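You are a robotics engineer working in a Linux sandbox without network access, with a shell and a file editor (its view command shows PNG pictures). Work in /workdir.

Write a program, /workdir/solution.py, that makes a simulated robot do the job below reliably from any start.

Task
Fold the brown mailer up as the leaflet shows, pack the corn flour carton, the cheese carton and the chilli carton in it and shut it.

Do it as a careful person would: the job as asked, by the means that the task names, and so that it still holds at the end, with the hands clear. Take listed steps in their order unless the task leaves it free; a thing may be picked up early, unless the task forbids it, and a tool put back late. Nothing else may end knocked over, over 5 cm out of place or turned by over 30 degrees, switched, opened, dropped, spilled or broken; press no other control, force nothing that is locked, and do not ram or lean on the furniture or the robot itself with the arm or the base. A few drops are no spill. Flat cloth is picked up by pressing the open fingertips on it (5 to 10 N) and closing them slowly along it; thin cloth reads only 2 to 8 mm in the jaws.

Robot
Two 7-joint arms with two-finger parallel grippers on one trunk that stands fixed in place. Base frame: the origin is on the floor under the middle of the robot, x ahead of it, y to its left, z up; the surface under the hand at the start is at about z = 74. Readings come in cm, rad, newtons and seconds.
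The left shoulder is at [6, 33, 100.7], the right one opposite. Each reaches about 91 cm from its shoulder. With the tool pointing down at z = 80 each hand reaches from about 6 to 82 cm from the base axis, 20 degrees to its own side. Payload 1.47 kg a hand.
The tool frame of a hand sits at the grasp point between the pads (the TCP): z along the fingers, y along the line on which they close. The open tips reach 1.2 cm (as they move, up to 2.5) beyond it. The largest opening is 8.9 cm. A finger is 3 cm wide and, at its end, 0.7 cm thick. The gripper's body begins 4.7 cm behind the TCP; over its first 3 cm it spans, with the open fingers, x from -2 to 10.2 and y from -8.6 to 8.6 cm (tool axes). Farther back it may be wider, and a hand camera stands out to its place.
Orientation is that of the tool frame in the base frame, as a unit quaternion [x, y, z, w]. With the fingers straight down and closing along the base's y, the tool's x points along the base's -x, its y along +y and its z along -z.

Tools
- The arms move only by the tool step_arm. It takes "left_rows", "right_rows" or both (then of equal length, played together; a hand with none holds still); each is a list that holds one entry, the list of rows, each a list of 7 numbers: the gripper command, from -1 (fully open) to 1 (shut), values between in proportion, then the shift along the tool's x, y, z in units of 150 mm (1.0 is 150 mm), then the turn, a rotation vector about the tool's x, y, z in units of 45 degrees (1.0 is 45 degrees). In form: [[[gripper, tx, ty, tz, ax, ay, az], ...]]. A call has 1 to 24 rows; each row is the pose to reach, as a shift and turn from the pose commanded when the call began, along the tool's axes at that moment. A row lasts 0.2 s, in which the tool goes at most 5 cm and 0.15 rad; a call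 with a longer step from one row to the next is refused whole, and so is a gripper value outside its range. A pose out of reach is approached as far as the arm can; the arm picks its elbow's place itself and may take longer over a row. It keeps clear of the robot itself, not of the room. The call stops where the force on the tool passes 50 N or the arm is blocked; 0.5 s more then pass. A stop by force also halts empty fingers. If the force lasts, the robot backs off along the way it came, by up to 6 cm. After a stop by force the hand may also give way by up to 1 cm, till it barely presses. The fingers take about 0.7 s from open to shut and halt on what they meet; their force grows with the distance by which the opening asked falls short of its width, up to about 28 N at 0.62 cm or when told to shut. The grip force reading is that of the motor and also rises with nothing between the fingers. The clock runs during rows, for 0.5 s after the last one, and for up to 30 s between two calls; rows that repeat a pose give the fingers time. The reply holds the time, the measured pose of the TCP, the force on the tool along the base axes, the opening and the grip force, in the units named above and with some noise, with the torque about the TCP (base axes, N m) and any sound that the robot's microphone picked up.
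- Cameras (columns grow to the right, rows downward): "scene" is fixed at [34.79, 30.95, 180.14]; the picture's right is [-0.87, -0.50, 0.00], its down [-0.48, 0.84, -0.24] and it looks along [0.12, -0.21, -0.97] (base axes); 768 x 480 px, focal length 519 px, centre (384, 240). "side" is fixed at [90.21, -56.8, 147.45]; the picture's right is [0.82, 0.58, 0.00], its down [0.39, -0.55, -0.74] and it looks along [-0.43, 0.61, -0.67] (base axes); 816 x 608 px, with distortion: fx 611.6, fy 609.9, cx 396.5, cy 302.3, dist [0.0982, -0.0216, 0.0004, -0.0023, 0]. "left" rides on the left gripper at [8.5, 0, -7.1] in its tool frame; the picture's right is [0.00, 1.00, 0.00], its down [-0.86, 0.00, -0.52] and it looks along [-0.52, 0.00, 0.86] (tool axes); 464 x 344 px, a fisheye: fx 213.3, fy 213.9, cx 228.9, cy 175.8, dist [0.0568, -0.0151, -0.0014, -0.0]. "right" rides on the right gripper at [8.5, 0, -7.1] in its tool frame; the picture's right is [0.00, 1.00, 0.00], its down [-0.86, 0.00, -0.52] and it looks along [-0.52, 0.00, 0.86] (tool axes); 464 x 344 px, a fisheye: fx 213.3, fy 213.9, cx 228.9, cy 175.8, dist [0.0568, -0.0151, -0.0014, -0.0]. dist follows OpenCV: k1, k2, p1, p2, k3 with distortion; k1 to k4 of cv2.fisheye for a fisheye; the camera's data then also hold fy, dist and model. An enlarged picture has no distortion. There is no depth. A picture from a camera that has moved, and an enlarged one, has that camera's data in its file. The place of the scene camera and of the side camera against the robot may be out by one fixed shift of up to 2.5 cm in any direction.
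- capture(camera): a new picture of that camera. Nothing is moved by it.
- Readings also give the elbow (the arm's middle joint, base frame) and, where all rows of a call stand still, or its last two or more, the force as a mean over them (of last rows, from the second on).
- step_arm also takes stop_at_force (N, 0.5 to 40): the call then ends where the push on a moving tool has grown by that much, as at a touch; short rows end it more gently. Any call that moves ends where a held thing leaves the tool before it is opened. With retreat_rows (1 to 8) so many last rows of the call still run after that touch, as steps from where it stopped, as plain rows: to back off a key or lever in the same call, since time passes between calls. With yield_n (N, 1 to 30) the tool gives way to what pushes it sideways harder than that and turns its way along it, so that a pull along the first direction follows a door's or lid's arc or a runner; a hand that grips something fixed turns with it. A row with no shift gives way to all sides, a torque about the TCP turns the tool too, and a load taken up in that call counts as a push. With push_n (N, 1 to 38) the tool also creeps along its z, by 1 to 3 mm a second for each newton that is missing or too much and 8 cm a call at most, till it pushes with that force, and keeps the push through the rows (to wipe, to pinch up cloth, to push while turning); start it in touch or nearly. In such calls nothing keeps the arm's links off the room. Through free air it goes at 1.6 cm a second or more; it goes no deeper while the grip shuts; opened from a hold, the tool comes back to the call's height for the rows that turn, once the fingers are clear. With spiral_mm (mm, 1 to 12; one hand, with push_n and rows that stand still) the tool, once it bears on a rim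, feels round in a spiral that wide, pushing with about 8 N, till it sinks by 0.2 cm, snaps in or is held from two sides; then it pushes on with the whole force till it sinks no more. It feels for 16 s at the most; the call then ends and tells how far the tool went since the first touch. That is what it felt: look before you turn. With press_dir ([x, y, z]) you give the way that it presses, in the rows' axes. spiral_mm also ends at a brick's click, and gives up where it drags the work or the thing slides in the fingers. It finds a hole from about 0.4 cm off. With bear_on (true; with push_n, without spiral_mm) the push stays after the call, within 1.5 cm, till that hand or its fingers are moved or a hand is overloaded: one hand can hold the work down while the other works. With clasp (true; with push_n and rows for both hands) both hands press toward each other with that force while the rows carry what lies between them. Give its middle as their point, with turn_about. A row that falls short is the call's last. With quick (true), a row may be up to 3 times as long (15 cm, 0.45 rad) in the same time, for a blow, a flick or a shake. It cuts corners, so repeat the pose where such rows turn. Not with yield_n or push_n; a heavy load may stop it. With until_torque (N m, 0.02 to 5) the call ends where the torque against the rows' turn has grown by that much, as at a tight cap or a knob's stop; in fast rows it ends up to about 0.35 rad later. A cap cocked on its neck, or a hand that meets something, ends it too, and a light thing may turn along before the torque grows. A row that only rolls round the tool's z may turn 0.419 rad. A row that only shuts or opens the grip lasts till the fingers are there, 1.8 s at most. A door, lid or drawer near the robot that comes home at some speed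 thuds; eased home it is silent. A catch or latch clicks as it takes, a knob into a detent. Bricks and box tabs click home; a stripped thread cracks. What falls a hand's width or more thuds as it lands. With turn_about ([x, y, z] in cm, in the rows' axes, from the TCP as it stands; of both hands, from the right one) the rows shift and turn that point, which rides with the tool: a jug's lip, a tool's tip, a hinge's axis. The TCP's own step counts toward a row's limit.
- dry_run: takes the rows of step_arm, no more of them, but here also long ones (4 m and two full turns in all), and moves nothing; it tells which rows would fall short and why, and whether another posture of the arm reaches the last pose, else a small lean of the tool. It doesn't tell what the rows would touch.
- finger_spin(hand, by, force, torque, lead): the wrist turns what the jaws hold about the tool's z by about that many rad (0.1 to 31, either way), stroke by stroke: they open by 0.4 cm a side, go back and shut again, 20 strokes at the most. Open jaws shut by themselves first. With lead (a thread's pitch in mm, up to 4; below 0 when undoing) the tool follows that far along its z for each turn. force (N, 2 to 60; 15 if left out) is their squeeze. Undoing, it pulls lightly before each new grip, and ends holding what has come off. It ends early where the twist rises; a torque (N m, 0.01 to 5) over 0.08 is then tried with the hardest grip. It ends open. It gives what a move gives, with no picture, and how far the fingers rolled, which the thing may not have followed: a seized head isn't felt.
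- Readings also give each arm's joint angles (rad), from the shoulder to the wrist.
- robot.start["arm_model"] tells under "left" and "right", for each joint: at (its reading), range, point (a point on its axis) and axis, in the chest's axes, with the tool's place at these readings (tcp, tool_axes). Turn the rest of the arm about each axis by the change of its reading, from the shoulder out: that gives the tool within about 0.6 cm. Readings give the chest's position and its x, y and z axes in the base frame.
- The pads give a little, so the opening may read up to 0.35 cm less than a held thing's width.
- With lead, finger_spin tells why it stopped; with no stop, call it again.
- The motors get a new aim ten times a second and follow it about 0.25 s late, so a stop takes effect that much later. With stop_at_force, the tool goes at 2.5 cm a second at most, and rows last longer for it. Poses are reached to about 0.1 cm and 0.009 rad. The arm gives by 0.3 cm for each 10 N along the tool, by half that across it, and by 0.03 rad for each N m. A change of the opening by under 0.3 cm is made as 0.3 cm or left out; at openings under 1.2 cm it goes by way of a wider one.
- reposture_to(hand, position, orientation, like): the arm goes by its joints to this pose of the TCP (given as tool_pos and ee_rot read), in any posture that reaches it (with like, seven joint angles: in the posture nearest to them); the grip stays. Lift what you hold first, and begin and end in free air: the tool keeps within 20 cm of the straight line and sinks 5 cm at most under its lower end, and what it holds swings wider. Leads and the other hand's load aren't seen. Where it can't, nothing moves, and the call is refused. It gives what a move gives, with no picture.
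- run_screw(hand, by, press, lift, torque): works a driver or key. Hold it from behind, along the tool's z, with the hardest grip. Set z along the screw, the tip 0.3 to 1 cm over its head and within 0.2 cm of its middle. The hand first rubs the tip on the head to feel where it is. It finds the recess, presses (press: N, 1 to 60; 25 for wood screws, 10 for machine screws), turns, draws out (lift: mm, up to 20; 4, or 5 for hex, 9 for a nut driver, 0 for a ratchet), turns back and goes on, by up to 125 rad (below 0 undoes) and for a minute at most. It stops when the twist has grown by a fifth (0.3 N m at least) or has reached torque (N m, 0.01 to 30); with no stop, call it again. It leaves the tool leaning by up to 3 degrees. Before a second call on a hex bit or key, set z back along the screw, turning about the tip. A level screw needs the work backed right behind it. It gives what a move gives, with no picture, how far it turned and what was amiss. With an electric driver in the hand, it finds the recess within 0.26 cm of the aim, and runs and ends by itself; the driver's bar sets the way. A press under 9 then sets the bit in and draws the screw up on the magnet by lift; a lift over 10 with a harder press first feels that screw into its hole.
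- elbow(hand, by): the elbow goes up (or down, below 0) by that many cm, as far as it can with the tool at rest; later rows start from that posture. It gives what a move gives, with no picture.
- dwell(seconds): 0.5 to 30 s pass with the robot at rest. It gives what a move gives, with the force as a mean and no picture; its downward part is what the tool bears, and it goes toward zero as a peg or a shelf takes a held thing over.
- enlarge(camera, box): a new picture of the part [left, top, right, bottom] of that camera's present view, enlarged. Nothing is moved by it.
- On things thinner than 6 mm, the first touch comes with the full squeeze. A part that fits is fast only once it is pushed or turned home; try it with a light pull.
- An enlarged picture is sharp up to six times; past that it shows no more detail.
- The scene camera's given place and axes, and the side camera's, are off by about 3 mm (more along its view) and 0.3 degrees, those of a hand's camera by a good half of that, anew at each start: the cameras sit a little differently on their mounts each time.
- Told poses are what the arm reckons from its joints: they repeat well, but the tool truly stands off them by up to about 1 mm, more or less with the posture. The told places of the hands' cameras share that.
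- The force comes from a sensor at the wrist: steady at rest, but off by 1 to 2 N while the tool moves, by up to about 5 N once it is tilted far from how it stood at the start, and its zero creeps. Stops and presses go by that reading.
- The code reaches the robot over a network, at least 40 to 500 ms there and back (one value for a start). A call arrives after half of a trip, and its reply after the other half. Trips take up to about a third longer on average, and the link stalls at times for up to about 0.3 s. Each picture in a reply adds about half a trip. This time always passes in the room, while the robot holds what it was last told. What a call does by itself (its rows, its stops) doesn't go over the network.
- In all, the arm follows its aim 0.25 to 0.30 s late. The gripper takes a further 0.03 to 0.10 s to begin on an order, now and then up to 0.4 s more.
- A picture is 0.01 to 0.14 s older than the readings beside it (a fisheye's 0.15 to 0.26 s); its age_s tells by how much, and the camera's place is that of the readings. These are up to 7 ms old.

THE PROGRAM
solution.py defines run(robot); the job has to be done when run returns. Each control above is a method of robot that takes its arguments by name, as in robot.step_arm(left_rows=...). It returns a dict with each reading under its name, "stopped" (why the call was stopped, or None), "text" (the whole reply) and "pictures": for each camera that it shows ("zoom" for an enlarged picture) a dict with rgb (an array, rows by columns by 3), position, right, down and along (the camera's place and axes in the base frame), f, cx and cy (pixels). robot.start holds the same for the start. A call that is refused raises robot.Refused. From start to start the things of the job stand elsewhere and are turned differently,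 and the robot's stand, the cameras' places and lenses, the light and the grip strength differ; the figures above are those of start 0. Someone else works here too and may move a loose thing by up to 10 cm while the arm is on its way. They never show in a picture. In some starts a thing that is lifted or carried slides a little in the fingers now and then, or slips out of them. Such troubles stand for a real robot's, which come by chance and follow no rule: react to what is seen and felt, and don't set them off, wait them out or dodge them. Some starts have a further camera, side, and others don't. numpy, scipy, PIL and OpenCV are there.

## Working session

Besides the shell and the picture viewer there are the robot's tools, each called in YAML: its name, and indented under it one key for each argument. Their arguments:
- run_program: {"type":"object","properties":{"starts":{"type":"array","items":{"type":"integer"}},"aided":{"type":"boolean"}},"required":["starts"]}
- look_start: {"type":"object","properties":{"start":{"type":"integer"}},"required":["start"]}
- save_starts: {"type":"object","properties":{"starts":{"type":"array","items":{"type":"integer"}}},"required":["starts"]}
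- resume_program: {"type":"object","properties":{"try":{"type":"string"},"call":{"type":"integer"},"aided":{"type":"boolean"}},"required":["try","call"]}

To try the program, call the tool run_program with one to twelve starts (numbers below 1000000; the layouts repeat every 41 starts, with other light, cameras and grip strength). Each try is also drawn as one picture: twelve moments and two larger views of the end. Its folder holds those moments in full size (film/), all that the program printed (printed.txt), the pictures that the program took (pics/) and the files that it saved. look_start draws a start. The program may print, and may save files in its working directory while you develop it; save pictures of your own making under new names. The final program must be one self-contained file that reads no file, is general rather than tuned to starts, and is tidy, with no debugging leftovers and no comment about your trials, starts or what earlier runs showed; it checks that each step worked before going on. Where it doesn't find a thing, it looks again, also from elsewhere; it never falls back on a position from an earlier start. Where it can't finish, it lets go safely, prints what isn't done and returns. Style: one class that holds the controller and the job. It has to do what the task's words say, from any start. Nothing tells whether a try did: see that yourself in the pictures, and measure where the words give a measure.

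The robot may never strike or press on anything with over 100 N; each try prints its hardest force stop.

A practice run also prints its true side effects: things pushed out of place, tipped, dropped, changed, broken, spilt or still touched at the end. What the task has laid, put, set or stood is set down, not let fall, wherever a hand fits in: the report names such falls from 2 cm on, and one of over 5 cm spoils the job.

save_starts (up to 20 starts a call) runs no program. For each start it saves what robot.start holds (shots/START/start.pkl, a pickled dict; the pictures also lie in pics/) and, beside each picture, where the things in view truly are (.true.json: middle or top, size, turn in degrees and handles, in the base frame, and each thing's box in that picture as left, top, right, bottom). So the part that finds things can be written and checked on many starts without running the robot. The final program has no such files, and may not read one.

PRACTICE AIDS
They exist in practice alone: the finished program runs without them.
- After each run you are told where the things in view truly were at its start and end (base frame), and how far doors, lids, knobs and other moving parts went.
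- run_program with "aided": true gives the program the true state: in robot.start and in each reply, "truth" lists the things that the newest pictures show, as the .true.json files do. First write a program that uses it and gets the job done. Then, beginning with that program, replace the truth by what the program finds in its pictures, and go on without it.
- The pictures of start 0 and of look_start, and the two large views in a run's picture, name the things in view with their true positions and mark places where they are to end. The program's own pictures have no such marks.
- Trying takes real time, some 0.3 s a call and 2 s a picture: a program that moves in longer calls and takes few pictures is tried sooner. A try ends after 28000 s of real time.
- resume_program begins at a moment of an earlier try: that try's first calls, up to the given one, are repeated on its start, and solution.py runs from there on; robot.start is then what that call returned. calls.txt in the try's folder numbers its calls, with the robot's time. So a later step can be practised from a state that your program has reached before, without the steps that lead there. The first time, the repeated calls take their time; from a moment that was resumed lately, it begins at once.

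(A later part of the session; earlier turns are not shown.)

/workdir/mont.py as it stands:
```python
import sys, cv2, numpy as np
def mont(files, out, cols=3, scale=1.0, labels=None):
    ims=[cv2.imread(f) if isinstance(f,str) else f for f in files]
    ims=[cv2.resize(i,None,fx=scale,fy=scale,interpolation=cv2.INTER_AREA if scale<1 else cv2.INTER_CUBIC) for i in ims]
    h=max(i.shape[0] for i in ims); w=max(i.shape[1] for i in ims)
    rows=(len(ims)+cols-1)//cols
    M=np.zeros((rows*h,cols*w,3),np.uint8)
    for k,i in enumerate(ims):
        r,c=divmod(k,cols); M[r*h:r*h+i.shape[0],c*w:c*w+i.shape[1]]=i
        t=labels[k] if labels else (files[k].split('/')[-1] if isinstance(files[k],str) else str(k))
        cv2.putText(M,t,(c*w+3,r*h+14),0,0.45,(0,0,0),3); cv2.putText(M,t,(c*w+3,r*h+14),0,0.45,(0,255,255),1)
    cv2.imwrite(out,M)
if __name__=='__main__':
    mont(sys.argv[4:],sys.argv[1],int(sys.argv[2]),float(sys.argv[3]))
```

```bash
cd /workdir && ls && wc -l *.py
```

```text
boxview.py
cam.py
e1.py
e2.py
e3.py
lib.py
mk.sh
mont.py
pics
runs
shots
show.sh
solution.py
st1.py
st2.py
st3.py
start0
v
   13 boxview.py
   21 cam.py
   14 e1.py
   28 e2.py
    9 e3.py
  108 lib.py
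   14 mont.py
  387 solution.py
  107 st1.py
  125 st2.py
   38 st3.py
  864 total
```

```bash
cd /workdir && cat lib.py && cat mk.sh show.sh
```

```text
import numpy as np, cv2, math, time, pickle
from scipy.spatial.transform import Rotation as Rot
np.set_printoptions(precision=2, suppress=True, linewidth=200)
V = lambda *a: np.array(a, float)
def unit(v):
    v = np.asarray(v, float); return v / np.linalg.norm(v)
def rot(axis, deg):
    return Rot.from_rotvec(unit(axis) * math.radians(deg)).as_matrix()
X, Y, Z = np.eye(3)
def frame(z, x):
    z = unit(z); x = unit(np.asarray(x, float) - z * (z @ np.asarray(x, float)))
    return np.column_stack([x, np.cross(z, x), z])
TIP = 2.5
_LOG = open('log.txt', 'w', buffering=1)
_print = print
def print(*a): _print(*a, file=_LOG)
class Dev:
    def __init__(s, robot):
        s.robot = robot; s.r = robot.start; s.T = {}
        s.p, s.R, s.g = {}, {}, {}
        for h in ('left', 'right'):
            s.sync(h); w = s.r[h + '_width']; s.g[h] = 1.0 if w < 0.6 else s.grip(w)
        s.note(s.r); s.n = 0
    def grip(s, w): return float(np.clip(1 - 2 * w / 8.9, -1, 1))
    def sync(s, h):
        s.p[h] = np.array(s.r[h + '_tool_pos'], float); s.R[h] = Rot.from_quat(s.r[h + '_ee_rot']).as_matrix()
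    def note(s, r):
        s.fresh = set()
        for t in r.get('truth') or []:
            s.T[t['name'].replace('brown mailer ', '')] = t; s.fresh.add(t['name'].replace('brown mailer ', ''))
        if 'left_tool_pos' in r: s.r = r
    def box(s, side=None):
        m = s.T['brown mailer']; s.o = V(m['centre'][0], m['centre'][1], 74.0); s.yaw = m['yaw']; s.side(side or getattr(s, 'm', 1))
    def side(s, m):
        s.m = m; s.B = rot(Z, s.yaw) @ np.diag([m, 1., 1]); s.A, s.O = ('right', 'left')[::m]
    def W(s, p): return s.o + s.B @ np.asarray(p, float)
    def L(s, p): return s.B.T @ (np.asarray(p, float) - s.o)
    def angles(s):
        ab = lambda n: ''.join(w[0] for w in n.split()).upper()
        m = s.T['brown mailer']
        return f"M{m['centre']} y{m['yaw']} t{m['tilt']} " + ' '.join(f"{ab(n)}={t['now']:.0f}" for n, t in sorted(s.T.items()) if 'now' in t and n in s.fresh and abs(t['now'])>0.4)
    def look(s, *cams):
        fr = set()
        for c in cams or ('scene',):
            s.note(s.robot.capture(camera=c)); s.n += 1; fr |= s.fresh
        s.fresh = fr; print('   look', s.angles())
    def tip(s, h):
        R = Rot.from_quat(s.r[h + '_ee_rot']).as_matrix()
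        return np.array(s.r[h + '_tool_pos']) + R[:, 2] * TIP
    def play(s, ways, speed=20.0, turn=0.13, hold=0, tag='', **opt):
        """ways: hand -> list of (tip position, R, grip); lists of equal length."""
        n = len(next(iter(ways.values()))); seq = {h: [] for h in ways}
        cur = {h: (s.p[h] + s.R[h][:, 2] * TIP, s.R[h], s.g[h]) for h in ways}
        for k in range(n):
            m = 1; nxt = {}
            for h in ways:
                p, R, g = ways[h][k]; p0, R0, g0 = cur[h]
                nxt[h] = (p0 if p is None else np.asarray(p, float), R0 if R is None else R, g0 if g is None else g)
                a = Rot.from_matrix(R0.T @ nxt[h][1]).magnitude()
                m = max(m, math.ceil(np.linalg.norm(nxt[h][0] - p0) / min(speed * .2, 4.4) - 1e-6), math.ceil(a / turn - 1e-6))
            for h in ways:
                p0, R0, g0 = cur[h]; p, R, g = nxt[h]; w = Rot.from_matrix(R0.T @ R).as_rotvec()
                for i in range(1, m + 1):
                    Ri = R0 @ Rot.from_rotvec(w * i / m).as_matrix()
                    seq[h].append((p0 + (p - p0) * i / m - Ri[:, 2] * TIP, Ri, g0 + (g - g0) * i / m))
            cur = nxt
        for h in ways: seq[h] += [seq[h][-1]] * hold
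        N = len(seq[h])
        for a in range(0, N, 24):
            kw = {}
            for h in ways:
                kw[h + '_rows'] = [[[float(g), *map(float, s.R[h].T @ (p - s.p[h]) / 15), *map(float, Rot.from_matrix(s.R[h].T @ R).as_rotvec() / (math.pi / 4))] for p, R, g in seq[h][a:a + 24]]]
            r = s.robot.step_arm(**kw, **opt); s.note(r); s.n += 1
            for h in ways:
                s.p[h], s.R[h], s.g[h] = seq[h][a:a + 24][-1]
                if r['stopped'] or 'push_n' in opt or 'yield_n' in opt: s.sync(h)
                elif np.linalg.norm(s.p[h] - r[h + '_tool_pos']) > .3 + .05 * np.linalg.norm(r[h + '_force']):
                    if np.linalg.norm(s.p[h] - r[h + '_tool_pos']) > 1.5: print('  !! short', h, s.p[h], r[h + '_tool_pos'])
                    s.sync(h)
            if r['stopped']:
                s.sync('left'); s.sync('right'); break
        extra = [l for l in r['text'].split('\n') if not l.startswith(('left_', 'right_', 'chest', 'time_s', 'left joints', 'right joints', 'stopped', 'stops so far'))]
        if tag or r['stopped'] or extra:
            print(f"#{s.n} {tag} t={r['time_s']}", *[f"{h[0]}:{s.L(s.tip(h))} F{(s.B.T @ r[h + "_force"]).round(1)}" + (f" w{r[h + "_width"]}" if r[h + "_width"] > .05 else "") for h in ("left", "right")], (r['stopped'] or '')[:75], extra or '', "")
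        return r
    def go(s, h, *ways, **kw):
        """ways in the mailer's frame."""
        return s.play({h: s.conv(ways)}, **kw)
    def conv(s, ways):
        out = []
        for w in ways:
            w = tuple(w) + (None,) * (3 - len(w))
            out.append((None if w[0] is None else s.W(w[0]), None if w[1] is None else s.B @ w[1] @ np.diag([1., s.m, 1]), w[2]))
        return out
    def both(s, l, r, **kw):
        return s.play({s.O: s.conv(l), s.A: s.conv(r)}, **kw)
    def zoom(s, cam, P, half):
        c = (s.robot.start['pictures'].get(cam) if cam in ('side', 'scene') else None) or s.robot.capture(camera=cam)['pictures'][cam]
        d = np.asarray(P) - c['position']; z = d @ c['along']; u = c['cx'] + c['f'] * (d @ c['right']) / z; v = c['cy'] + c['f'] * (d @ c['down']) / z
        k = half * c['f'] / z; H, W_ = c['rgb'].shape[:2]
        r = s.robot.enlarge(camera=cam, box=[int(max(0, u - k * W_ / H)), int(max(0, v - k)), int(min(W_, u + k * W_ / H)), int(min(H, v + k))]); s.note(r); s.n += 1; return r
    def F(s, h): return s.B.T @ s.r[h + '_force']
    def at(s, h): return s.L(s.p[h] + s.R[h][:, 2] * TIP)
    def tooldir(s, h, d): return [float(v) for v in s.R[h].T @ s.B @ np.asarray(d, float)]
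    def repose(s, h, p, R, like=None):
        R = s.B @ R @ np.diag([1., s.m, 1]); kw = {} if like is None else {'like': list(like)}
        r = s.robot.reposture_to(hand=h, position=[float(v) for v in s.W(p) - R[:, 2] * TIP], orientation=[float(v) for v in Rot.from_matrix(R).as_quat()], **kw)
        s.note(r); s.sync(h); s.n += 1; print('repose', h, r['time_s'], r[h + '_joint angles'], r['stopped'])
#!/bin/bash
cd /workdir; cat lib.py "$@" > solution.py; python3 -c "import ast;ast.parse(open('solution.py').read())"
#!/bin/bash
# show.sh N cols scale : log + montage of last N side/zoom pictures
cd /workdir; d=$(ls -d runs/*|tail -1); echo $d; cut -c1-230 $d/log.txt
python3 mont.py v/a.png ${2:-3} ${3:-0.5} $(ls $d/pics/*_${4:-side}.png | tail -${1:-6})
```

```bash
cd /workdir && cat st1.py st2.py st3.py e3.py
```

```text
D = frame(-Z, -Y)      # down, camera toward robot, closing along X
IN = frame(-Z, -X)     # down, camera inward (acting hand), closing along Y
INO = frame(-Z, X)     # same for the other hand
def up(s, h, dz=8, **kw):
    for _ in range(2):
        z = s.at(h)[2]
        r = s.go(h, (s.at(h) + V(0, 0, dz),), **kw)
        if not r['stopped']: break
        dz -= s.at(h)[2] - z
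def hold(s, h, p, R=D, g=-1, n=20, z=8):
    dz = -1.25 if g < 0 else 0
    s.go(h, (V(p[0], p[1], z), R, g), (V(p[0], p[1], 0.9 + dz),))
    s.go(h, (None,), hold=10, push_n=n, bear_on=True, tag='bear')
def drag(s, x, y=0, yaw=-90):
    for it in range(3):
        s.look('scene'); s.box(1)
        dy = (yaw - s.yaw + 180) % 360 - 180; d = V(x, y, 74) - s.o
        if abs(dy) < 2 and np.linalg.norm(d) < 1: break
        s.both([(V(-14, 0, 8), D, -1), (V(-14, 0, -.4),)], [(V(14, 0, 8), D, -1), (V(14, 0, -.4),)])
        s.both([(None,)], [(None,)], hold=6, push_n=10, tag='press')
        Q = rot(Z, dy); d = s.B.T @ d
        s.both([(Q @ s.at('left') + d, Q @ D)], [(Q @ s.at('right') + d, Q @ D)], push_n=10, speed=6, hold=1, tag='drag')
        for _ in range(2):
            r = s.both([(s.at('left') * V(1, 1, 0) + V(-3, 0, 10),)], [(s.at('right') * V(1, 1, 0) + V(3, 0, 10),)])
            if not r['stopped']: break
AWAY = frame(-Z, Y)
def reach(w): return 1.25 + 5.48 * (math.sqrt(1 - ((w / 2 - 4.45) / 5.48 + .64) ** 2) - .768)
def pad(w, side, depth=.2, x=0): return V(x, side * w / 2, reach(w) - TIP - depth)
def put(c, R, C): return (c - R @ C, R)
def peel(s, N=7, angles=(12, 24, 36, 48)):
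    A = s.A; E = rot(Z, -19.5); n = E @ Y; C = pad(8.9, 1, x=1.35); e = V(12.4, 23.7, 0) - E @ X * 1.35
    R = E @ rot(Z, 2) @ rot(X, -3.5) @ IN
    s.go(A, put(e + n + 4 * Z, R, C) + (-1,), put(e + n + .9 * Z, R, C), hold=3)
    f0 = s.F(A)
    s.go(A, put(e + n - .3 * Z, R, C), speed=1, stop_at_force=2)
    e[2] = (s.at(A) + R @ C)[2] - .02; d = .4
    while d > -1.2:
        s.go(A, put(e + d * n, R, C), hold=3); f = (s.F(A) - f0) @ n
        if f > N - 1.2: break
        d -= .2 if f < 2 else .15
    print('  engaged', d, f)
    e += d * n; H = V(0, 6.4, e[2]); a0 = 0
    for a1 in angles:
        s.go(A, *[put(H + rot(X, a) @ (e - H - Y * .15 * min(1, a / 12)), R, C) for a in np.linspace(a0, a1, 7)[1:]], hold=3); a0 = a1
        f = (rot(X, a1) @ E).T @ (s.F(A) - f0); print(f'  a={a1:.0f} N={f[1]:.1f} T={-f[2]:.1f} fx={f[0]:.1f}')
        if f[1] < 1: break
    s.go(A, (s.at(A) + V(0, 2, 2),))
    return f[1] >= 1
def ramp(a, xs, ys): return float(np.interp(a, xs, ys))
def shove(s, h, dx, dy=0):
    s.go(h, (s.at(h) + V(dx, dy, 0),), push_n=10, speed=6, hold=1, tag='shove')
def raise_lid(s):
    A = s.A; r = 17.5
    def pose(a, off=0, w=8.9):
        k = ramp(a, (25, 75), (0, 1))
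        R = rot(Z, 17 * (1 - k)) @ rot(Y, 45 * k) @ IN
        c = V(11.8 + 2.4 * k, 6.4, .15) + rot(X, a) @ Y * (r + off - 1.3 * k)
        return put(c, R, pad(w, 1, 2.7 + .7 * k, 1.5 * (1 - k))) + (s.grip(w),)
    p = pose(11, 1.2)
    s.go(A, (p[0] + 6 * Z,) + p[1:], p, hold=3); f0 = s.F(A); r += .6
    while r > 16.2:
        s.go(A, pose(11), hold=3); f = (s.F(A) - f0)[1]
        if f > 2.5: break
        r -= .2
    print('  r', r, f)
    for part in ((14, 17, 20, 25, 30), range(35, 91, 5)):
        s.go(A, *[pose(a) for a in part], speed=12, hold=2, tag='lid'); s.look('side')
    s.go(A, *[pose(90, 0, w) for w in (7, 5, 3, 1.5, .3)], (None, None, 1), hold=4, tag='pinch'); s.look('side')
def press(s, h, p, R, g=-1, n=20, z=8):
    """fingertips down on the card at p, whatever the tilt"""
    w = (1 - g) * 4.45
    low = min((R @ V(x, y * (w / 2 + .65), reach(w) - TIP))[2] for x in (-1.5, 1.5) for y in (-1, 1))
    s.go(h, (V(p[0], p[1], z), R, g), (V(p[0], p[1], .8 - low),))
    s.go(h, (None,), hold=10, push_n=n, bear_on=True, press_dir=s.tooldir(h, -Z), tag='bear')
def lever_front(s, end=62):
    A, O = s.A, s.O
    up(s, O); s.look('side'); s.box()
    hold(s, O, (-4, -9.8), n=20)
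    p = s.at(A)
    way = lambda aa: [(p + (rot(X, a) @ Y - Y) * 12.6,) for a in aa]
    s.go(A, *way(np.linspace(0, end, 13)[1:]), speed=12, hold=2, tag='lever')
    s.go(A, *way(np.linspace(end, 28, 7)[1:]), speed=12, tag='back')
    s.go(O, (s.at(O) + V(-1, -4, 6),), (s.at(O) + V(-12, -2, 14),), tag='off')
    s.go(A, *way((20, 10, 0)), speed=8, hold=2, tag='down'); s.look('side'); s.box()
def back_over(s, end=135):
    A, O = s.A, s.O
    s.go(O, (V(-20, -4, 14), INO))
    press(s, O, (-19.5, 0), rot(Y, -35) @ INO, n=22)
    R = rot(Y, 45) @ IN
    def pose(a, w=8.9): return put(V(13, 6.4, .15) + rot(X, a) @ V(0, 13, -.15), R, pad(w, 1, 0, -1.4)) + (s.grip(w),)
    s.go(A, *[pose(90, w) for w in (1.5, 3, 5, 7, 8.9)], hold=1)
    s.go(A, *[pose(a) for a in np.linspace(90, end, 10)[1:]], speed=10, hold=3, tag='over'); s.look('side')
    s.go(A, *[pose(a) for a in np.linspace(end, 62, 10)[1:]], speed=15)
    s.go(A, (s.at(A) + V(8, 0, 6),)); s.look('side')
    up(s, O, 10); s.look('side'); s.box()
def front_over(s, end=135):
    A, O = s.A, s.O
    s.go(A, (V(22, -6, 16), IN), (V(9, -15, 10), D, 1))
    s.go(O, (V(-14, 0, 14), D)); press(s, O, (-5.5, 1.8), D, n=22, z=12)
    def pose(a, off=0):
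        R = rot(X, ramp(a, (30, 100), (12, 0))) @ D
        c = V(7.3, -6.4, .15) + rot(-X, a) @ V(0, -ramp(a, (30, 70, 100), (6.3, 6.0, 4.8)) - off, -.15)
        return put(c, R, V(-1.55, 0, -ramp(a, (30, 70, 95), (2.2, 1.5, 0))))
    s.go(A, pose(28, 1.5))
    for part in (range(30, 61, 6), range(66, 91, 6), np.linspace(96, end, 7)):
        s.go(A, *[pose(a) for a in part], speed=6, hold=3, tag='front'); s.look('side')
    s.go(A, *[pose(a) for a in np.linspace(end, 70, 8)[1:]], (pose(65, 1)[0] + 4 * Z,), speed=10); s.look('side')
def ang(s, n): return s.T[n]['now']
def ear(s, end, a, top=140):
    A = s.A; u = V(0, end * math.cos(math.radians(a)), math.sin(math.radians(a))); n = end * np.cross(X, u)
    R = rot(Y, 50) @ D; H = V(10.5, end * 6.4, .15) + 3 * u
    def pose(q, off=0):
        c, k = math.cos(math.radians(q)), math.sin(math.radians(q)); m = c * n - k * X
        return (H + 4.2 * (c * X + k * n) - m * (.15 + off + 1.6 * abs(m @ R[:, 0]) + .65 * abs(m @ R[:, 1])), R, 1)
    p = pose(0, 1.5)[0]
    s.go(A, (p + V(7, 0, 8), R, 1), (p + V(4, 0, 3),), (p,))
    s.go(A, *[pose(q) for q in np.linspace(0, top, 15)], speed=10, hold=2, tag='ear'); s.look('side')
    s.go(A, *[pose(q) for q in np.linspace(top, 55, 7)[1:]], (pose(55)[0] + V(6, 0, 5),), speed=15); s.look('side')
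def ears(s):
    ear(s, -1, ang(s, 'front wall')); ear(s, 1, ang(s, 'back wall'))
def e2(a): return V(math.cos(math.radians(a)), 0, math.sin(math.radians(a)))
def roll_pose(al, be, c2=4.4):
    P2 = V(10.82, 0, .15) + 6.51 * e2(al) + .68 * e2(al + be / 2)
    c = P2 + c2 * e2(al + be) + .15 * e2(al + be - 90)
    tilt = ramp(be, (0, 60, 90, 135, 180), (45, 45, 36, 14, 0))
    R = rot(Y, tilt) @ D; y = rot(Y, tilt) @ X; z = R[:, 2]
    # the jaw that pushes the inner wall: its back corner leads at first, then its pad
    m = e2(al + be + 90); corner = c + y * (.65 if m @ y < 0 else 0) * min(1, abs(m @ y) * 4)
    w = (10.97 - corner[0]) / y[0] if be > 0 else 0
    w = min(w, ramp(be, (0, 60), (0, 7)), 8.5)
    return corner + y * w / 2 + z * (TIP - reach(w)), R, (1 - w / 4.45)
def pinch_front(s):
    O = s.O; R = rot(Y, -20) @ INO
    s.go(O, (V(-14, -6.4, 16), R, -1), (V(-7, -6.4, 3) - 7 * R[:, 2],), (V(-7, -6.4, 3),))
    s.go(O, *[(None, None, g) for g in np.linspace(-.8, 1, 8)], hold=4, tag='pinch'); s.look('side')
def under(s):
    A, O = s.A, s.O; p, R = s.at(O), rot(Y, -20) @ INO; H = V(-10.82, 0, 0); Q = rot(-Y, 8)
    s.go(A, (s.at(A) + V(0, -2, 12),), (V(28, -2, 16), rot(Y, 45) @ D, 1), (V(28, 0, 2),))
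    s.go(O, (H + Q @ (p - H), Q @ R), hold=2, tag='tip'); s.look('side')
    s.go(A, (V(22.3, 0, 1.8),), speed=8)
    s.go(O, (p, R), hold=2, tag='down'); s.look('side')
def roll(s):
    A = s.A
    s.go(A, *[roll_pose(a, 0) for a in range(20, 91, 7)], speed=10, hold=2, tag='up'); s.look('side')
    for part in (range(10, 61, 10), range(70, 101, 10), range(110, 141, 10), range(150, 171, 5), (175, 180)):
        s.go(A, *[roll_pose(90, b) for b in part], speed=8, hold=3, tag='roll'); s.look('side')
    s.go(A, (None, None, 1), hold=4, tag='squeeze'); s.look('side')
HB = rot(X, 5) @ D
def hold_base(s, x=-5, y=.6):
    s.go(s.O, (V(x - 3, y - 2, 16), HB, 1)); press(s, s.O, (x, y), HB, 1, n=22, z=12)
def back_over2(s):
    A, O = s.A, s.O
    s.go(O, (s.at(O) + V(0, -1, 12),), (V(-20, -2, 16), INO, -1))
    press(s, O, (-20.5, 0), rot(Y, -35) @ INO, n=22)
    def pose(a, k=0, off=0):
        R = rot(X, -15 * k) @ rot(Y, 45 * (1 - k)) @ IN; m = rot(X, a) @ Z
        c = V(13.2 - 7 * k, 6.4, .15) + rot(X, a) @ V(0, 13 - 7.5 * k, -.15 - off)
        d = ramp(a, (70, 95), (2.5, 0))
        return (c - m * max(m @ R @ V(x, y, -d) for x in (-1.6, 1.6) for y in (-.65, .65)), R, 1)
    p, R, _ = pose(36, 0, 1)
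    s.go(A, (V(22, 0, 16), R), (p + V(8, 0, 4),), (p,))
    s.go(A, *[pose(a) for a in range(36, 121, 6)], speed=12, hold=1, tag='over'); s.look('side')
    s.go(A, *[pose(120 + 5 * k, k) for k in np.linspace(0, 1, 7)], speed=10, hold=1, tag='slide'); s.look('side')
    s.go(A, *[pose(a, 1) for a in range(130, 171, 4)], speed=6, stop_at_force=11, tag='over'); s.look('side')
    s.go(A, pose(135, 1), *[pose(120 + 5 * k, k) for k in np.linspace(1, 0, 7)], *[pose(a) for a in range(112, 70, -8)], speed=15)
    s.go(A, (s.at(A) + V(8, 0, 6),)); s.look('side', 'scene')
def front_over2(s):
    A, O = s.A, s.O
    s.go(A, (V(22, -6, 16), D), (V(9, -15, 10), D, 1))
    def pose(a, off=0):
        R = rot(X, ramp(a, (30, 100), (12, 0))) @ D
        c = V(7.3, -6.4, .15) + rot(-X, a) @ V(0, -ramp(a, (30, 70, 100, 130), (6.3, 6.0, 4.8, 5.4)) - off, -.15)
        return put(c, R, V(-1.55, 0, -ramp(a, (30, 70, 95), (2.2, 1.5, 0))))
    s.go(A, pose(28, 1.5))
    s.go(A, *[pose(a) for a in range(30, 133, 6)], speed=6, hold=1, tag='front')
    s.go(A, *[pose(a) for a in range(136, 177, 4)], speed=6, stop_at_force=11, tag='front'); s.look('side')
    s.go(A, *[pose(a) for a in np.linspace(140, 75, 8)], (pose(70, 1)[0] + 4 * Z,), speed=10); s.look('side')
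def carry(s, h, name, to, squeeze):
    t = s.T[name]; a = -((-t['yaw'] + 10) % 180 - 10) if h == 'right' else (t['yaw'] + 10) % 180 - 10; R = rot(Z, a) @ frame(-Z, -X); w = t['size'][1]
    p = V(*t['centre'][:2], 74.0)
    s.play({h: [(p + 12 * Z, R, s.grip(w + 2.5)), (p + .2 * Z, R, None)]})
    s.play({h: [(None, None, s.grip(w + .6))]}, hold=3)
    r = s.play({h: [(None, None, s.grip(w - squeeze))]}, hold=4, tag='grip'); print('  grip force', r[h + '_gripper_force'])
    q = V(*to, 74.0)
    r = s.play({h: [(p + 6 * Z, None, None), (q + 6 * Z, None, None), (q + .25 * Z, None, None)]}, tag='carried'); print('  grip force', r[h + '_gripper_force'])
    s.play({h: [(None, None, s.grip(w + 2.5))]}, hold=3); s.play({h: [(q + 14 * Z, None, None)]})
def ear(s, end, a, top=172):
    A = s.A; u = V(0, end * math.cos(math.radians(a)), math.sin(math.radians(a))); n = end * np.cross(X, u)
    H = V(10.5, end * 6.4, .15) + 2.8 * u
    def pose(q, off=0):
        R = rot(Z, -end * ramp(q, (70, 160), (0, 35))) @ rot(Y, 50) @ D
        c, k = math.cos(math.radians(q)), math.sin(math.radians(q)); m = c * n - k * X
        return (H + 4.2 * (c * X + k * n) - m * (.15 + off + 1.6 * abs(m @ R[:, 0]) + .65 * abs(m @ R[:, 1])), R, 1)
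    p, R, _ = pose(-10, 1.5)
    s.go(A, (p + V(7, 0, 8), R, 1), (p + V(4, 0, 3),), (p,))
    s.go(A, *[pose(q) for q in np.linspace(-10, top, 17)], speed=10, hold=1, tag='ear'); s.look('side')
    s.go(A, *[pose(q) for q in np.linspace(top, 70, 7)[1:]], (pose(70)[0] + V(6, 0, 5),), speed=15); s.look('side')
def nudge_back(s, to=96):
    A = s.A; R = rot(Y, 50) @ IN
    def pose(a): return (V(11.2, 6.4, .15) + rot(X, a) @ V(0, 10, -.15) + V(0, .75, 0), R, 1)
    s.go(A, (pose(38)[0] + V(8, 0, 5), R, 1), pose(38))
    s.go(A, *[pose(a) for a in np.linspace(38, to, 8)], speed=10, hold=2, tag='nudge'); s.look('side')
    s.go(A, pose(80), pose(70), (pose(65)[0] + V(9, 0, 6),), speed=10); s.look('side')
def clamp_ears(s):
    O = s.O
    s.go(O, (None, None, 0), hold=2); s.go(O, (s.at(O) + V(-2, 0, 8),), (V(-10.7, -2, 11), INO, -1), (V(-10.7, 0, 9),), (V(-10.7, 0, 6.8),)); s.look('side')
    s.go(O, (None,), hold=6, push_n=8, tag='touch'); s.look('side')
    for ws in ((8, 7, 6), (5, 4, 3), (2.3,)):
        s.go(O, *[(None, None, s.grip(w)) for w in ws for _ in range(4)], push_n=8, tag='clamp'); s.look('side')
def roll2(s):
    A = s.A
    for part in (range(70, 101, 10), range(110, 141, 10), range(150, 171, 5), (175, 180)):
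        r = s.go(A, *[roll_pose(90, b) for b in part], speed=8, hold=3, tag='roll'); s.look('side')
        if abs(s.F(A)).max() > 22: return
    s.go(A, (None, None, 1), hold=4, tag='squeeze'); s.look('side')
def grab_front(s, x=-6):
    O = s.O; s.RF = R = rot(Y, -20) @ INO; p = V(x, -6.4, 3)
    s.go(O, (p - 12 * R[:, 2], R, s.grip(5)), (p,))
    s.go(O, (None, None, s.grip(2)), (None, None, s.grip(1)), (None, None, 1), hold=3, tag='pinch')
def under(s):
    A, O = s.A, s.O; p, R = s.at(O), s.RF; H = V(-10.9, 0, 0); Q = rot(-Y, 8)
    s.go(A, (V(28, -2, 14), rot(Y, 45) @ D, 1), (V(28, 0, 2),))
    s.go(O, (H + Q @ (p - H), Q @ R), hold=1, tag='tip')
    s.go(A, (V(22.3, 0, 1.8),), speed=8)
    s.go(O, (p, R), hold=1, tag='down'); s.look('side')
def finish(s):
    A = s.A
    s.go(A, *[roll_pose(90, b, ramp(b, (90, 150), (4.4, 5.8))) for b in range(70, 161, 10)], speed=8, hold=1, tag='roll'); s.look('side')
    s.go(A, (V(10.1, 0, 1.25), D, s.grip(1.8)), (V(10.48, 0, 1.4), D, 1), hold=4, tag='squeeze'); s.look('side')
    s.go(A, (None, None, s.grip(2.5)), hold=2); s.go(A, (V(10.4, 0, 8.5),), (None, None, 1), (V(10.2, 0, 7.6),), hold=1)
    s.go(A, (None,), hold=10, push_n=20, tag='press'); s.look('side')
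    s.go(A, (V(10.2, 0, 12),))
def pack(s, h, name, x, slide=None):
    s.look('scene'); s.box(1); t = s.T[name]; w = t['size'][1]
    a = -((-t['yaw'] + 10) % 180 - 10) if h == 'right' else (t['yaw'] + 10) % 180 - 10
    R = rot(Z, a) @ frame(-Z, -X); p = V(*t['centre'][:2], 74.0) + R[:, 0] * .8
    s.play({h: [(p + 14 * Z, R, s.grip(w + 2.5)), (p + .6 * Z, R, None)]})
    s.play({h: [(None, None, s.grip(w + .6))]}, hold=1)
    r = s.play({h: [(None, None, s.grip(w - .3))]}, hold=4, tag='grip')
    s.play({h: [(p + 10 * Z, None, None)]})
    s.go(h, (V(x, -.6, 10), D), (V(x, -.6, 2),), tag='in')
    s.go(h, (V(x, -.6, .7),), stop_at_force=3, tag='set')
    s.go(h, (None, None, s.grip(w + .9)), hold=3); s.go(h, (V(x, -.6, 5),))
    if slide:
        k = np.sign(slide - x); x0 = x - k * (w / 2 + 1.6)
        s.go(h, (V(x0, -.2, 5), None, 1), (V(x0, -.2, 1.4),), hold=1)
        s.go(h, (V(slide - k * (w / 2 + .65), -.2, 1.4),), speed=6, tag='slide'); s.go(h, (s.at(h) + V(-k * .5, -.5, 3),))
    s.go(h, (s.at(h) * V(1, 1, 0) + V(0, -1, 12),), (V(22 if h == 'right' else -22, -6, 18),))
def tuck(s, top=118):
    A = s.A; H = V(4.5, 6.4, 19.1); R0 = rot(Y, 45) @ IN
    def pose(a, back=0): return (H + rot(X, a) @ (V(0, 0, 2.6) - R0[:, 2] * back), rot(X, a) @ R0)
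    s.go(A, (V(24, -4, 28),), pose(0, 9) + (s.grip(4),), pose(0))
    s.go(A, (None, None, 1), hold=3, tag='pinch')
    s.go(A, *[pose(a) for a in np.linspace(0, top, 13)], speed=12, hold=1, tag='tuck'); s.look('side')
    s.go(A, *[pose(a) for a in np.linspace(top, 62, 7)], (None, None, s.grip(3)), hold=2)
    s.go(A, pose(62, 7)); s.look('side')
def wing(s, top=168):
    A = s.A; R = rot(Y, 72) @ IN; H = V(9.68, 6.4, 12.9)
    def pose(q, off=0):
        c, k = math.cos(math.radians(q)), math.sin(math.radians(q)); m = V(-k, -c, 0)
        p = H + 4.1 * V(c, -k, 0) - m * (.15 + off) + V(.5 * k, .65 * np.clip(c * 4, 0, 1), 0)
        w = max(0, 6.55 + ramp(q, (90, 150), (.6, 0)) - p[1])
        return (p + Y * w / 2 + R[:, 2] * (TIP - reach(w)), R, s.grip(w))
    p = pose(-8, .8)[0]
    s.go(A, (p + V(9, 0, 5), R, 1), (p,))
    s.go(A, *[pose(q) for q in np.linspace(-8, 90, 9)], speed=8, hold=1, tag='wing'); s.look('side')
    s.go(A, *[pose(q) for q in np.linspace(90, top, 8)], speed=8, hold=3, tag='wing'); s.look('side')
    s.go(A, *[pose(q) for q in np.linspace(top, 75, 7)], (pose(75)[0] + V(8, 0, 3),), speed=10); s.look('side')
def let_go(s):
    O = s.O; s.go(O, (None, None, s.grip(3)), hold=2); s.go(O, (s.at(O) + V(-3, 0, 9),), (V(-24, -8, 18),))
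def run(robot):
    s = Dev(robot); s.look('scene', 'side'); s.box(1)
    s.go('right', (V(24, -6, 18), D))
    pack(s, 'left', 'corn flour carton', -2.3, -5.9)
    pack(s, 'right', 'cheese carton', 2.3, 6.0)
    s.look('scene'); s.zoom('scene', s.W(V(0, 0, 3)), 12)
    s.box(1); s.go(s.O, (V(-14, -7, 18), D)); grab_front(s); tuck(s); wing(s)
    s.go(s.A, (V(24, -6, 18),)); let_go(s)
    s.box(-1); s.go(s.O, (V(-16, -7, 18), rot(Y, -20) @ INO)); grab_front(s); wing(s); let_go(s); s.look('scene', 'side')
```

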